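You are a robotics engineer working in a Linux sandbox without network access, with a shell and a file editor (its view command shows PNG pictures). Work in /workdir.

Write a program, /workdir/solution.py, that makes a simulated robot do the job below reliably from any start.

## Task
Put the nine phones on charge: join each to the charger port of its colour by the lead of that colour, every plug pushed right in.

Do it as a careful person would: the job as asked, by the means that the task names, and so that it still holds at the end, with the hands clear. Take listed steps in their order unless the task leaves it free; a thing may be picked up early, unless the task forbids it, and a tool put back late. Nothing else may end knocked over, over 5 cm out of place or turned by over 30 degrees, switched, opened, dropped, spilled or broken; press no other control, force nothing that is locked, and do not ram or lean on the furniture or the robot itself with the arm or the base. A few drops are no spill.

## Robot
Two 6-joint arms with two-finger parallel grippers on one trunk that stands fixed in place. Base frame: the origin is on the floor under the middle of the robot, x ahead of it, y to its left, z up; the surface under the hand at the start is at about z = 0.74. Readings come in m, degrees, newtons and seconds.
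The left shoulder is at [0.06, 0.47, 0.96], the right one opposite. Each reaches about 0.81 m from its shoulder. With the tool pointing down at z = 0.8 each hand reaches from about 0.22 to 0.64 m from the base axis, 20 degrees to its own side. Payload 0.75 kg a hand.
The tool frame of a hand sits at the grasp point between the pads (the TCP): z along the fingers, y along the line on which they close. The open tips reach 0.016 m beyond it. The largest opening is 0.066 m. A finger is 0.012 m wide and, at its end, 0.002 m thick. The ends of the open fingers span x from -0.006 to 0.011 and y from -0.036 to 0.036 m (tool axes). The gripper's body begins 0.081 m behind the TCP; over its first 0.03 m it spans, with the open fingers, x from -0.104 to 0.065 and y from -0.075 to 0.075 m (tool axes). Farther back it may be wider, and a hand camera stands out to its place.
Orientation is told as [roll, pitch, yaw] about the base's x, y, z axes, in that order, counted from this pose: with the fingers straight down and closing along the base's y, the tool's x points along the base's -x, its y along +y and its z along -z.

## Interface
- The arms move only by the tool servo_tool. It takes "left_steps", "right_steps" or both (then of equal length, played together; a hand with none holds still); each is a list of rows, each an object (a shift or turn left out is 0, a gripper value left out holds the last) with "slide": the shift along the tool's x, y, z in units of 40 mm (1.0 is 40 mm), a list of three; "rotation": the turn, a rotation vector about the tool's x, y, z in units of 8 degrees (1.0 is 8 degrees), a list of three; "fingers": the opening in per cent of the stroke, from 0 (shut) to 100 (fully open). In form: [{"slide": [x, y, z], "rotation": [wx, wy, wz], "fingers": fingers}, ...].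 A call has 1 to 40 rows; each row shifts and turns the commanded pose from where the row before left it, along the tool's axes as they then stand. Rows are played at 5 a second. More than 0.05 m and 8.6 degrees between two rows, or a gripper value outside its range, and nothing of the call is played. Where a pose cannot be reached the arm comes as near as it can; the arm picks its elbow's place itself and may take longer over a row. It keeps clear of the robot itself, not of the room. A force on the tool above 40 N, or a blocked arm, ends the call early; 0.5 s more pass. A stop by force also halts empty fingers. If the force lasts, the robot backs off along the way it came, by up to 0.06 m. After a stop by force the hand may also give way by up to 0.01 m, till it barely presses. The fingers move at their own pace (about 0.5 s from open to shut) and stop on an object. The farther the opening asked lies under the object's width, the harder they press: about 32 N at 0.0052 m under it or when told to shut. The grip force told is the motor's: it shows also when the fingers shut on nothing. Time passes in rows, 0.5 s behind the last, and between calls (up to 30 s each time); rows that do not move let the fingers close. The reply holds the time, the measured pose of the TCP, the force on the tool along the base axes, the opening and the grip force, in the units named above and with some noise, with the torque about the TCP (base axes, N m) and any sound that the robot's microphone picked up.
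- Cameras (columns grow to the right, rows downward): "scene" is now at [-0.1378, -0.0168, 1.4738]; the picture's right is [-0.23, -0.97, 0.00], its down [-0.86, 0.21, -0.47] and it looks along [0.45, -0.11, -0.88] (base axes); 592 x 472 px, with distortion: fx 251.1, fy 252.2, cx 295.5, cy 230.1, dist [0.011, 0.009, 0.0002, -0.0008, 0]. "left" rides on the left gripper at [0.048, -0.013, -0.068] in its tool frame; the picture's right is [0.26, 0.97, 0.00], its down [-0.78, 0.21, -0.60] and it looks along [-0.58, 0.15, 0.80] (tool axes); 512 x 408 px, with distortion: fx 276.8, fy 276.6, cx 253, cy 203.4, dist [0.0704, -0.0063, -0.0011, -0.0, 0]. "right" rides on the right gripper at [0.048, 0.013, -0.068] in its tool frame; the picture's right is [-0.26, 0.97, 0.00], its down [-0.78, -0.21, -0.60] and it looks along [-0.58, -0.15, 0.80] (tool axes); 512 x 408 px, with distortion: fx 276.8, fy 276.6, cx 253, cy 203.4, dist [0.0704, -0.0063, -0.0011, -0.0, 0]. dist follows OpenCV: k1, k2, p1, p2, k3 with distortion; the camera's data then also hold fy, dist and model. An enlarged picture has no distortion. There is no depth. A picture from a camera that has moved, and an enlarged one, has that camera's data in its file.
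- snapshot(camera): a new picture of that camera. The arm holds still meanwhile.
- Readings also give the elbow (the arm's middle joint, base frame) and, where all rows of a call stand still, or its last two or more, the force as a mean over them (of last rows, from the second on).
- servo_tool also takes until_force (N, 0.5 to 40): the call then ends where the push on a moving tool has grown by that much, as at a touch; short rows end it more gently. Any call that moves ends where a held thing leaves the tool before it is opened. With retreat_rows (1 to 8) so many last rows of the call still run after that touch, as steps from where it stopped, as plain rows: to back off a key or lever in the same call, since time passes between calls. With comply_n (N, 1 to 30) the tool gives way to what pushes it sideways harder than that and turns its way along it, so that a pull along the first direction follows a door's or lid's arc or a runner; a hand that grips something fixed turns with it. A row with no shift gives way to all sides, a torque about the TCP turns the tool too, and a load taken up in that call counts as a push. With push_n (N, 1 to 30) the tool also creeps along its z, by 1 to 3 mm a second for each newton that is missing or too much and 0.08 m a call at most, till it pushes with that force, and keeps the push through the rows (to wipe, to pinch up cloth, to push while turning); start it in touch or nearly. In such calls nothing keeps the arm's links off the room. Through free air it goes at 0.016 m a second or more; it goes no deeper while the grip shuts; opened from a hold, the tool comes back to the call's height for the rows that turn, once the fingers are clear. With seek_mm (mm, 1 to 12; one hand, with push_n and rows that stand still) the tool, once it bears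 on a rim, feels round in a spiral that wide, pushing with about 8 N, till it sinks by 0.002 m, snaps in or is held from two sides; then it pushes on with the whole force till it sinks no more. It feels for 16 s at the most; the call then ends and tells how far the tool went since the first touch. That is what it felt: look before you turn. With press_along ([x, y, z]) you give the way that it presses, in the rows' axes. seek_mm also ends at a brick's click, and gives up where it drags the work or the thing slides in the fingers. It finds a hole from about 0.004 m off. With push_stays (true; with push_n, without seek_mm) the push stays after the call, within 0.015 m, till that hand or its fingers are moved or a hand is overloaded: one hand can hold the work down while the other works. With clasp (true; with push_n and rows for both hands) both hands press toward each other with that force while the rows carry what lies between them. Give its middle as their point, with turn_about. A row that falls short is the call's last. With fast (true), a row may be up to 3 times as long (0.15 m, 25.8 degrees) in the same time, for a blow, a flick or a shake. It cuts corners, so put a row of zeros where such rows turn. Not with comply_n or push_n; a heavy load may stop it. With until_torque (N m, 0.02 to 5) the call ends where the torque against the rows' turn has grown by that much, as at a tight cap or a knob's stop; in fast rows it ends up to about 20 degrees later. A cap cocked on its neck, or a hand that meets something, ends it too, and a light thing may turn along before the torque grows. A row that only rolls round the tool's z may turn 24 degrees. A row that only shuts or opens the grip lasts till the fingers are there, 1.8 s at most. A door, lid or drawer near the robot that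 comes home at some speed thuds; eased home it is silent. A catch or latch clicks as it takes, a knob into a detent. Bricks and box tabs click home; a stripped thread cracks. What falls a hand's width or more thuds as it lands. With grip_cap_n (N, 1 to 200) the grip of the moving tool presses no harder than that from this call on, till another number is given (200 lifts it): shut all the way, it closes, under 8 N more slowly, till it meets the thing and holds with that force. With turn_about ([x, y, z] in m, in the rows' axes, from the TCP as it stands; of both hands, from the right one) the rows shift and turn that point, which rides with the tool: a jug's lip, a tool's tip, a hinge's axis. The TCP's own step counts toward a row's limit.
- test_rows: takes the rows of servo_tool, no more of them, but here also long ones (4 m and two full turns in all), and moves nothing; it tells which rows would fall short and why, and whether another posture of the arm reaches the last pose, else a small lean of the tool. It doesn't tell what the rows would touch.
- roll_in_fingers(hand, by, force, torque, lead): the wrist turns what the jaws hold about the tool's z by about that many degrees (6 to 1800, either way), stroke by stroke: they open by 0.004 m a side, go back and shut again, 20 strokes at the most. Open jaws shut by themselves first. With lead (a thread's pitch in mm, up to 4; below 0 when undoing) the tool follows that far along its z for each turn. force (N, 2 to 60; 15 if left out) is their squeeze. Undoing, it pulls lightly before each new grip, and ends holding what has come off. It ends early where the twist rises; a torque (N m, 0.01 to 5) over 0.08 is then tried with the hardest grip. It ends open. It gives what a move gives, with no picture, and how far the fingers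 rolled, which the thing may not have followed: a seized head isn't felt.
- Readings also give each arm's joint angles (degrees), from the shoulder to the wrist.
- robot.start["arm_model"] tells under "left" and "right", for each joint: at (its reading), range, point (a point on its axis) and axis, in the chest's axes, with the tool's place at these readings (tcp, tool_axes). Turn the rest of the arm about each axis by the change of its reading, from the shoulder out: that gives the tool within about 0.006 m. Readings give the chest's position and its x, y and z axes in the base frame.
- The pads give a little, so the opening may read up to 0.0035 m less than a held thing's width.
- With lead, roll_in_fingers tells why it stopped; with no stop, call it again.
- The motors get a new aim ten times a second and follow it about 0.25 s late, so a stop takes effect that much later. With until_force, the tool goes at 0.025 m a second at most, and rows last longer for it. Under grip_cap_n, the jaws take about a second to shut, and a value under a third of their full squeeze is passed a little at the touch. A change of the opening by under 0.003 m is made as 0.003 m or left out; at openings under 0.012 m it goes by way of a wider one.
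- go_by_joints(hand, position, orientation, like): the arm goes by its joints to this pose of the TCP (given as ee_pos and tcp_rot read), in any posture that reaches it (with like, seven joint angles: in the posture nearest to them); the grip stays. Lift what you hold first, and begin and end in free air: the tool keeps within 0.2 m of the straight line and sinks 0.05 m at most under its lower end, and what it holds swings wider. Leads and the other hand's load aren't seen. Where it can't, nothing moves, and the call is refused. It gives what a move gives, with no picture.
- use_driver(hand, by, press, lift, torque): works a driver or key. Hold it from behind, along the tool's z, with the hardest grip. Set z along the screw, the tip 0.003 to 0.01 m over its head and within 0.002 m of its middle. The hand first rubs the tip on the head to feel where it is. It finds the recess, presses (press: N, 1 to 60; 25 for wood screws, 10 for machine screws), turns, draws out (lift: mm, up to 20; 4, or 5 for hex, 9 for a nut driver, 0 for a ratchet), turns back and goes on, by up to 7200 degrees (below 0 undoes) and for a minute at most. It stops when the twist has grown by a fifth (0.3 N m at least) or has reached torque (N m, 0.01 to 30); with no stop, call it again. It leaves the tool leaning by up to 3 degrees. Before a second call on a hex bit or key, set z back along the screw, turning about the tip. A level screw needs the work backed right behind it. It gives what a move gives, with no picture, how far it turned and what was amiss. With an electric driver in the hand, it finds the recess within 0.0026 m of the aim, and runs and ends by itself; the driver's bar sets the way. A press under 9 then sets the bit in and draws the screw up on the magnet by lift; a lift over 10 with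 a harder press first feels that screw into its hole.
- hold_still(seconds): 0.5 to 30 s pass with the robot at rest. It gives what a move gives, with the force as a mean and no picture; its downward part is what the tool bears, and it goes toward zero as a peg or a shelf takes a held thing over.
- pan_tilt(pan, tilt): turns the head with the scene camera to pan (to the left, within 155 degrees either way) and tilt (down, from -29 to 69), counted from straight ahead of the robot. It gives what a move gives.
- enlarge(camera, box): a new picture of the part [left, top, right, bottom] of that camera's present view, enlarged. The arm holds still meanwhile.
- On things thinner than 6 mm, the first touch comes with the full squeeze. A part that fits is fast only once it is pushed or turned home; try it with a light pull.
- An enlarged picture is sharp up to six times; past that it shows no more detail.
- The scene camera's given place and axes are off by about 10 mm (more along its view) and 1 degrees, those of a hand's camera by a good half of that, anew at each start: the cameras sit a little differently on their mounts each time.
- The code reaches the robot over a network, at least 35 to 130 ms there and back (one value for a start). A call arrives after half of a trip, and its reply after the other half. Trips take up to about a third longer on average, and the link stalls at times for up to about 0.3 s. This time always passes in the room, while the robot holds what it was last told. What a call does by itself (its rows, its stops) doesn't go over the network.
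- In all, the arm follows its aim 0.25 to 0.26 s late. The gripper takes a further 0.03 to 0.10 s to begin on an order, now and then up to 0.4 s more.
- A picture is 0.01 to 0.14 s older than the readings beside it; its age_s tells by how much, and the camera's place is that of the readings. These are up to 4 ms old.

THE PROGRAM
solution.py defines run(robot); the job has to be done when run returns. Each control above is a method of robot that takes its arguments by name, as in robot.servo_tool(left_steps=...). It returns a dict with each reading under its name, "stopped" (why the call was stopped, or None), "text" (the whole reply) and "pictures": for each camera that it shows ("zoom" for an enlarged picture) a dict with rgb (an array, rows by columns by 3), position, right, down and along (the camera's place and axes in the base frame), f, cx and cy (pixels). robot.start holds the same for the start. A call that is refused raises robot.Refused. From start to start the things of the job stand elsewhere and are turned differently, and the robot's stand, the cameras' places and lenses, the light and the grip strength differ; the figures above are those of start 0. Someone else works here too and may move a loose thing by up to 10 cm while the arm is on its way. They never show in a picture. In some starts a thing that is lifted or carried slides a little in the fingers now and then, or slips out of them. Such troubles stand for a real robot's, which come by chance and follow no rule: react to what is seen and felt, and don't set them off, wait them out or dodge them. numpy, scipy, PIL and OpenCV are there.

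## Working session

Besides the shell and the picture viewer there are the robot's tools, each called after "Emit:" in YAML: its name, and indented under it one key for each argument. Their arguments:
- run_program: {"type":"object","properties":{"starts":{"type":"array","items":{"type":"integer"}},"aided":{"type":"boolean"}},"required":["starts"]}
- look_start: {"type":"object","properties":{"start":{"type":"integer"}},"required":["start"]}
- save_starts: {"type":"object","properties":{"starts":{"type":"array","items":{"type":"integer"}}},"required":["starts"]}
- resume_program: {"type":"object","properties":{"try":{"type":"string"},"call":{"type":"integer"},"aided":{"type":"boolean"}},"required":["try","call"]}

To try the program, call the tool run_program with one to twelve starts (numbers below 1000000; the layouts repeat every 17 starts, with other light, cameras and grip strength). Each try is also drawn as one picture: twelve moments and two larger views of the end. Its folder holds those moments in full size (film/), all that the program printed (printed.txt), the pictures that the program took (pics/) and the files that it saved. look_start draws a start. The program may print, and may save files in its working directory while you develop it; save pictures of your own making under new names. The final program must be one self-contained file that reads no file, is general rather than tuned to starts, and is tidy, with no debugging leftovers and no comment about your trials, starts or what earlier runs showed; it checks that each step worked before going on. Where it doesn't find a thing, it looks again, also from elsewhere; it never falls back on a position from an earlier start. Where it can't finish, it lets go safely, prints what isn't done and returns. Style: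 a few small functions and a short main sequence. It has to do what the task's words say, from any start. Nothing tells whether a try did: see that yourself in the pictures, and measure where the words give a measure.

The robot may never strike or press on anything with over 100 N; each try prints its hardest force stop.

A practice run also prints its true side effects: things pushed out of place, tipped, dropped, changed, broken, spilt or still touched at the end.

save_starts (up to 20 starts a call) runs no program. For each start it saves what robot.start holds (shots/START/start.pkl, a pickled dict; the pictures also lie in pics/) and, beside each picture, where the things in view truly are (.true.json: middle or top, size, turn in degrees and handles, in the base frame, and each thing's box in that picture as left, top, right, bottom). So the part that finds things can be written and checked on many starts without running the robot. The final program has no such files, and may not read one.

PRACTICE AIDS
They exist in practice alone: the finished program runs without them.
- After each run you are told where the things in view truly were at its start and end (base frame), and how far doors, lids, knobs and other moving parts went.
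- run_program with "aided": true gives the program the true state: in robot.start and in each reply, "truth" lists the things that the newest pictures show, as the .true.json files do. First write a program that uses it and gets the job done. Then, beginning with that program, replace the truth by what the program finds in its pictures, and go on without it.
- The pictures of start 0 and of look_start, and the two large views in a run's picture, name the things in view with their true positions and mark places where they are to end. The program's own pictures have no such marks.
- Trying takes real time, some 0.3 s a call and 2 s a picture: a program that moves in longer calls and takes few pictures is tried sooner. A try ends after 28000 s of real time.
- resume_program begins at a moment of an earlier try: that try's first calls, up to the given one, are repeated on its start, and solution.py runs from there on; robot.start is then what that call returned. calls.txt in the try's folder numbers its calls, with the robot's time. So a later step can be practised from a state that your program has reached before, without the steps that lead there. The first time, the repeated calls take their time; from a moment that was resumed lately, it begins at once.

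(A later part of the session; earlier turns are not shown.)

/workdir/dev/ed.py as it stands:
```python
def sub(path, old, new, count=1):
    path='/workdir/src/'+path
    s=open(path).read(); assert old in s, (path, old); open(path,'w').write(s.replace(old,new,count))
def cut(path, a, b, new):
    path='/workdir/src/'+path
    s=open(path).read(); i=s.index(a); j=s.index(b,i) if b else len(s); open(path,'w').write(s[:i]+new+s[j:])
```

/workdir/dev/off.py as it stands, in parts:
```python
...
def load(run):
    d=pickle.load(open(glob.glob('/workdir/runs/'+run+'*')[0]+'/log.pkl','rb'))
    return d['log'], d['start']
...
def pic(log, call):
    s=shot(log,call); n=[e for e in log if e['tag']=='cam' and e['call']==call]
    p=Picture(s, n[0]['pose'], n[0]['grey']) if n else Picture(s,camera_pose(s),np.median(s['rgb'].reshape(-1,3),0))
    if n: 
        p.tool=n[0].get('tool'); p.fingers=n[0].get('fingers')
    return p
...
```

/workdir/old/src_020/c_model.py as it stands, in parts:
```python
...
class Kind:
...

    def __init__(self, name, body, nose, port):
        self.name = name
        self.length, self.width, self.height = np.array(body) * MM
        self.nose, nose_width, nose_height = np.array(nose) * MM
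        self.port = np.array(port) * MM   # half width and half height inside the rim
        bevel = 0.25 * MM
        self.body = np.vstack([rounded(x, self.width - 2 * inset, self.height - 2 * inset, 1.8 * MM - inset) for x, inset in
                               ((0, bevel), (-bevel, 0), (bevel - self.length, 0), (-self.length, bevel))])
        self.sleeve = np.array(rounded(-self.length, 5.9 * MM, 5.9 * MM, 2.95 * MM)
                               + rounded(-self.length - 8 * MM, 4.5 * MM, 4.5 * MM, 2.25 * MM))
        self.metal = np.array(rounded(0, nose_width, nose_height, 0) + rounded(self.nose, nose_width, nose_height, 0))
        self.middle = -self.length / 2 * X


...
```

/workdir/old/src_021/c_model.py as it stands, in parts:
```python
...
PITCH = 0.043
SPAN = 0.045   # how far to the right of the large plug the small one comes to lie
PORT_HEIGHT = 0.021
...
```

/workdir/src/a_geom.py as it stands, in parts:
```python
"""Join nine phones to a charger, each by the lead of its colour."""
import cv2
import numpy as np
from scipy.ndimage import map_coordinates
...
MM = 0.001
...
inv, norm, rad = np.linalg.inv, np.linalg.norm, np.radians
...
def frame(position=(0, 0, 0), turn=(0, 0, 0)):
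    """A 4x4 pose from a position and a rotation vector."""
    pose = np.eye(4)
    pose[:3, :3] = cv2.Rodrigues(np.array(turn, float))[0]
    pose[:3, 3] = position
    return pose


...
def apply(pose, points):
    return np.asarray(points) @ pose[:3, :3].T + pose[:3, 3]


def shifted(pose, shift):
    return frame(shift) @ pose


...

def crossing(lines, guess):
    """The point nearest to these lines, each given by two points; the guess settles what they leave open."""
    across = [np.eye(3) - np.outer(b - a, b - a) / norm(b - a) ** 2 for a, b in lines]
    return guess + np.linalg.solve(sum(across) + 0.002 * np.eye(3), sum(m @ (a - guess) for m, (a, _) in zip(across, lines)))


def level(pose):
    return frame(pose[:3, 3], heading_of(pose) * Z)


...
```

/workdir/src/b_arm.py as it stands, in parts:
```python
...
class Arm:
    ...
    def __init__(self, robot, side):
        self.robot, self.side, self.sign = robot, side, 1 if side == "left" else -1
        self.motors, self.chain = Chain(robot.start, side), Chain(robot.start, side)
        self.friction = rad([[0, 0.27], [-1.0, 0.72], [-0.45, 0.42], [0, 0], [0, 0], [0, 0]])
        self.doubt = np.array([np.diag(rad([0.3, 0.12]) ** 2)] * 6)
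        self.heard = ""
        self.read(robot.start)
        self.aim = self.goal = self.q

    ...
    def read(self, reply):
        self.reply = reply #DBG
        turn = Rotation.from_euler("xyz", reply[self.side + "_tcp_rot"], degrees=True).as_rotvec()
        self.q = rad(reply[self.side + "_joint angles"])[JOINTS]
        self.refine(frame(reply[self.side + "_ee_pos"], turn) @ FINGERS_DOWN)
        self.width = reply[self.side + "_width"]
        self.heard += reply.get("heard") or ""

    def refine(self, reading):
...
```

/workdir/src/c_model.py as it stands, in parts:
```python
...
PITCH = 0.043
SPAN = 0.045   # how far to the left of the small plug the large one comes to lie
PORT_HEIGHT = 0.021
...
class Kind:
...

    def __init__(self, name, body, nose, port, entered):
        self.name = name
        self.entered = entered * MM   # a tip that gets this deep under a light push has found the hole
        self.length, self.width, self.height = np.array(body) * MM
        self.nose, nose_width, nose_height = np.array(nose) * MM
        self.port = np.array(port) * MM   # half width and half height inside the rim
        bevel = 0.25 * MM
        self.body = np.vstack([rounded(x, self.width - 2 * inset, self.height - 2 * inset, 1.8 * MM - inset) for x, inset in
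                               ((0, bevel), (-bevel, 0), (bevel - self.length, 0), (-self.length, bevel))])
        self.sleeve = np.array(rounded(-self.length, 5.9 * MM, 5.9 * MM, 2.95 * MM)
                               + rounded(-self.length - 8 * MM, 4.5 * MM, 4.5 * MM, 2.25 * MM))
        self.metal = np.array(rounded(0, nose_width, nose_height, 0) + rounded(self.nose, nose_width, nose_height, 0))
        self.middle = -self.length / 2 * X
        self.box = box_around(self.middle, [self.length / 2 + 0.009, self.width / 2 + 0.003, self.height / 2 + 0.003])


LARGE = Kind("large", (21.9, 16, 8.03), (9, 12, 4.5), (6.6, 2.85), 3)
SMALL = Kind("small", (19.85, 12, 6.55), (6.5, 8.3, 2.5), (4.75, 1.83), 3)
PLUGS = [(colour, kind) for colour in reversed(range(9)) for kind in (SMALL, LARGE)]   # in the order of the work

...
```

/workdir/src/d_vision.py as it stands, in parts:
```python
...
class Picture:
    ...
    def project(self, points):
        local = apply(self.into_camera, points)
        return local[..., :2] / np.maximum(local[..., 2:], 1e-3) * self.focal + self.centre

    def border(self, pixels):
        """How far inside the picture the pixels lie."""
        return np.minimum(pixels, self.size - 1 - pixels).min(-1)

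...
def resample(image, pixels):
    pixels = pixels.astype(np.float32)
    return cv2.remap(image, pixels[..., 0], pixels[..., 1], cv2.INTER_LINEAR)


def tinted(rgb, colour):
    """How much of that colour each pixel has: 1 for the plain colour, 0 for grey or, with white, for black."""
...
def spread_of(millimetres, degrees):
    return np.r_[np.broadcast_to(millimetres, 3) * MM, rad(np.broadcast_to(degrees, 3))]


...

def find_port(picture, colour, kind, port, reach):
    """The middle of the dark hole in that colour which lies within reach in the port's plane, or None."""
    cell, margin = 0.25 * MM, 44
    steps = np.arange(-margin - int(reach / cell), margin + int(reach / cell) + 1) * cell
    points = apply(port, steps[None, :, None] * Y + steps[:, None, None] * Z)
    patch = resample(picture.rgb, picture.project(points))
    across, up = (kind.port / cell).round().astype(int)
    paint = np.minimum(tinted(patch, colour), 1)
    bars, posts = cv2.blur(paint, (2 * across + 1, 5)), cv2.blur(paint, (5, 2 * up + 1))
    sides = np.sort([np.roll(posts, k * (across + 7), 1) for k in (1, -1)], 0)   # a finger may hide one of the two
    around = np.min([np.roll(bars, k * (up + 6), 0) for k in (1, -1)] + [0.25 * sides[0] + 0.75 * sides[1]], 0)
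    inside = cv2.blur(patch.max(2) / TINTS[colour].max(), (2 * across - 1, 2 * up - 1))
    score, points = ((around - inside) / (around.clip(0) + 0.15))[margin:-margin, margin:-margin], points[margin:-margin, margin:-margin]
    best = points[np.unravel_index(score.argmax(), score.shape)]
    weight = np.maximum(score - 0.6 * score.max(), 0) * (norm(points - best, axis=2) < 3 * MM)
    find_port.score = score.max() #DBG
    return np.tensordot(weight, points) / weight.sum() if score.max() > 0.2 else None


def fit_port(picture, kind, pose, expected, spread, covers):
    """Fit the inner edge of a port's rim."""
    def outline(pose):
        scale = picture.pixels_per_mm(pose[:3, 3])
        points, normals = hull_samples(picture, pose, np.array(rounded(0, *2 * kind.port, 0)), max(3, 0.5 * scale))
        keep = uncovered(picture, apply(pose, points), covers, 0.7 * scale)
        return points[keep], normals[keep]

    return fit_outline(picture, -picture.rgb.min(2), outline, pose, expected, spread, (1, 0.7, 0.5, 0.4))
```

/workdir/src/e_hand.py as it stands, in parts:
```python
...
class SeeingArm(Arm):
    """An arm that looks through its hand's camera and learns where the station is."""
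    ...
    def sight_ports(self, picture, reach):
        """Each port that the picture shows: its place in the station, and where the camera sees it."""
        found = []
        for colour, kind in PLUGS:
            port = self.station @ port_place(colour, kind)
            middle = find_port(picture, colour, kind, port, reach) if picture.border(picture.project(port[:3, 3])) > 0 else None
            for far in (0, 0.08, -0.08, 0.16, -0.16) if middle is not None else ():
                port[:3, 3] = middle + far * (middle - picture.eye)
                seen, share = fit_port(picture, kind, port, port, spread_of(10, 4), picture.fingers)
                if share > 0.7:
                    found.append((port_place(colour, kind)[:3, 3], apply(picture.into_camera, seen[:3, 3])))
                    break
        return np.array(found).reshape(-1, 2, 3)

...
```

View /workdir/tmp/a.png

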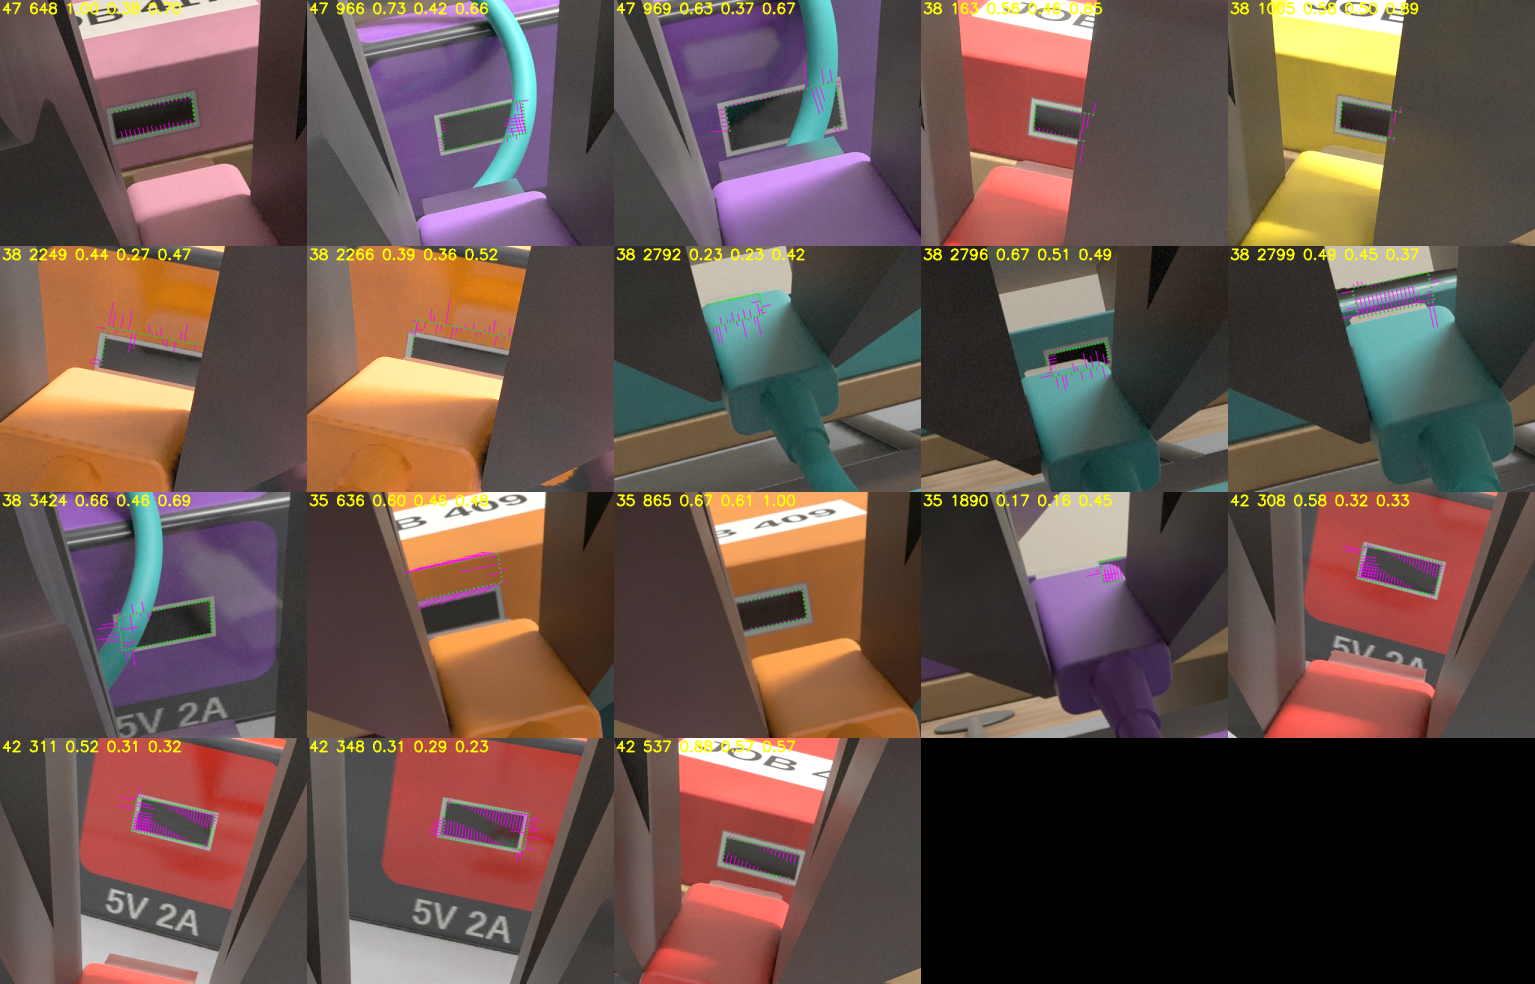

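```bash
cd /workdir; cp -r src old/src_023; cd dev; python - <<'E'
from ed import *
cut('a_geom.py','def crossing(','def level(','')
sub('a_geom.py','import cv2\n','from collections import Counter\n\nimport cv2\n')
# arm: count the sounds
sub('b_arm.py','''        self.heard = ""
''','''        self.snaps = self.pops = 0   # how often a plug was heard to latch, and to come out again
''')
sub('b_arm.py','''        self.heard += reply.get("heard") or ""
''','''        self.snaps += (reply.get("heard") or "").count("snap")
        self.pops += (reply.get("heard") or "").count("pop")
''')
sub('c_model.py','SPAN = 0.045   # how far to the left of the small plug the large one comes to lie','SPAN = 0.045   # how far to the right of the large plug the small one comes to lie')
sub('c_model.py','''    def __init__(self, name, body, nose, port, entered):
        self.name = name
        self.entered = entered * MM   # a tip that gets this deep under a light push has found the hole
''','''    def __init__(self, name, body, nose, port):
        self.name = name
''')
sub('c_model.py','(6.6, 2.85), 3)','(6.6, 2.85))'); sub('c_model.py','(4.75, 1.83), 3)','(4.75, 1.83))')
sub('c_model.py','PLUGS = [(colour, kind) for colour in reversed(range(9)) for kind in (SMALL, LARGE)]   # in the order of the work','PLUGS = [(colour, kind) for colour in range(9) for kind in (LARGE, SMALL)]')
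cut('d_vision.py','def find_port(','def fit_port(','''def find_port(picture, colour, kind, port, reach, covers):
    """The dark hole with a bright rim in that colour which lies within reach in the port's plane, or None."""
    cell, margin = 0.25 * MM, 32
    steps = np.arange(-margin - int(reach / cell), margin + int(reach / cell) + 1) * cell
    points = apply(port, steps[None, :, None] * Y + steps[:, None, None] * Z)
    pixels, hidden = picture.project(points), np.zeros(picture.rgb.shape[:2], np.uint8)
    for cover in covers:
        cv2.fillConvexPoly(hidden, cv2.convexHull(picture.project(cover).round().astype(np.int32)), 1)
    patch, shown = resample(picture.rgb, pixels), (picture.border(pixels) > 0) & (resample(hidden, pixels) == 0)
    light = cv2.GaussianBlur(np.log(patch.min(2) + 0.15), (0, 0), 1)
    score, (across, up) = 0, (kind.port / cell).round().astype(int)
    for axis, half, window in ((0, up, (2 * across - 1, 1)), (1, across, (1, 2 * up - 1))):
        rise = cv2.blur(np.clip((np.roll(light, -1, axis) - np.roll(light, 1, axis)) / 0.4, -1, 1) * shown, window)
        score += (np.roll(rise, -half, axis) - np.roll(rise, half, axis)) / 4
    score = (score * (cv2.blur(tinted(patch, colour), (61, 41)) > 0.06))[margin:-margin, margin:-margin]
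    best = points[margin:, margin:][np.unravel_index(score.argmax(), score.shape)]
    find_port.score = score.max() #DBG
    return shifted(port, best - port[:3, 3]) if score.max() > 0.45 else None


''')
cut('e_hand.py','''            middle = find_port''','''                if share > 0.7''','''            hole = find_port(picture, colour, kind, port, reach, []) if picture.border(picture.project(port[:3, 3])) > 0 else None
            for far in (0, 0.08, -0.08, 0.16, -0.16) if hole is not None else ():
                begin = shifted(hole, far * (hole[:3, 3] - picture.eye))
                seen, share = fit_port(picture, kind, begin, begin, spread_of(10, 4), picture.fingers)
''')
E
cd ..; ./build.sh dev; cd dev; cat > a19.py <<'E'
"""offline: replay the calibrations on logged pictures"""
from off import *
import sys
for run in sys.argv[1:]:
    log,start=load(run)
    sp=pickle.load(open('/workdir/shots/0/start.pkl','rb'))
    L=open(glob.glob('/workdir/runs/'+run+'*')[0]+'/log.txt').read().split('\n')
    for side in ('left','right'):
        views=[l for l in L if ' %s view'%side in l]
        if not views: continue
        import re
        last=re.findall(r'\[([^\]]*)\]',views[-1]); st=frame(np.array(last[1].split(),float)*MM, rad(float(views[-1].split()[-1]))*Z)
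        out=[]
        for l in views[:5]:
            p=pic(log,int(l.split()[0])); h=SeeingArm.__new__(SeeingArm); h.station=st
            out.append((int(l.split()[4]),len(h.sight_ports(p,.02))))
        print(run,side,out)
E
python a19.py 021_start35 021_start38 021_start42 021_start47 022_start35 022_start38 022_start42
```

```text
021_start35 left [(5, 4), (7, 7), (7, 7), (5, 6)]
021_start35 right [(3, 2), (4, 5), (3, 4), (4, 7), (3, 5)]
021_start38 left [(4, 2), (5, 5), (5, 5), (7, 8)]
021_start38 right [(6, 6), (5, 6), (5, 5), (4, 8)]
021_start42 right [(6, 7), (5, 6), (6, 6), (6, 8)]
021_start47 left [(7, 7), (5, 5), (3, 5), (7, 8)]
021_start47 right [(5, 7), (8, 8), (6, 7), (5, 7)]
022_start35 right [(4, 3), (5, 6), (5, 5), (4, 8), (5, 6)]
022_start38 right [(6, 6), (6, 7), (6, 6), (6, 8)]
022_start42 right [(7, 7), (6, 7), (7, 7), (7, 8)]
```

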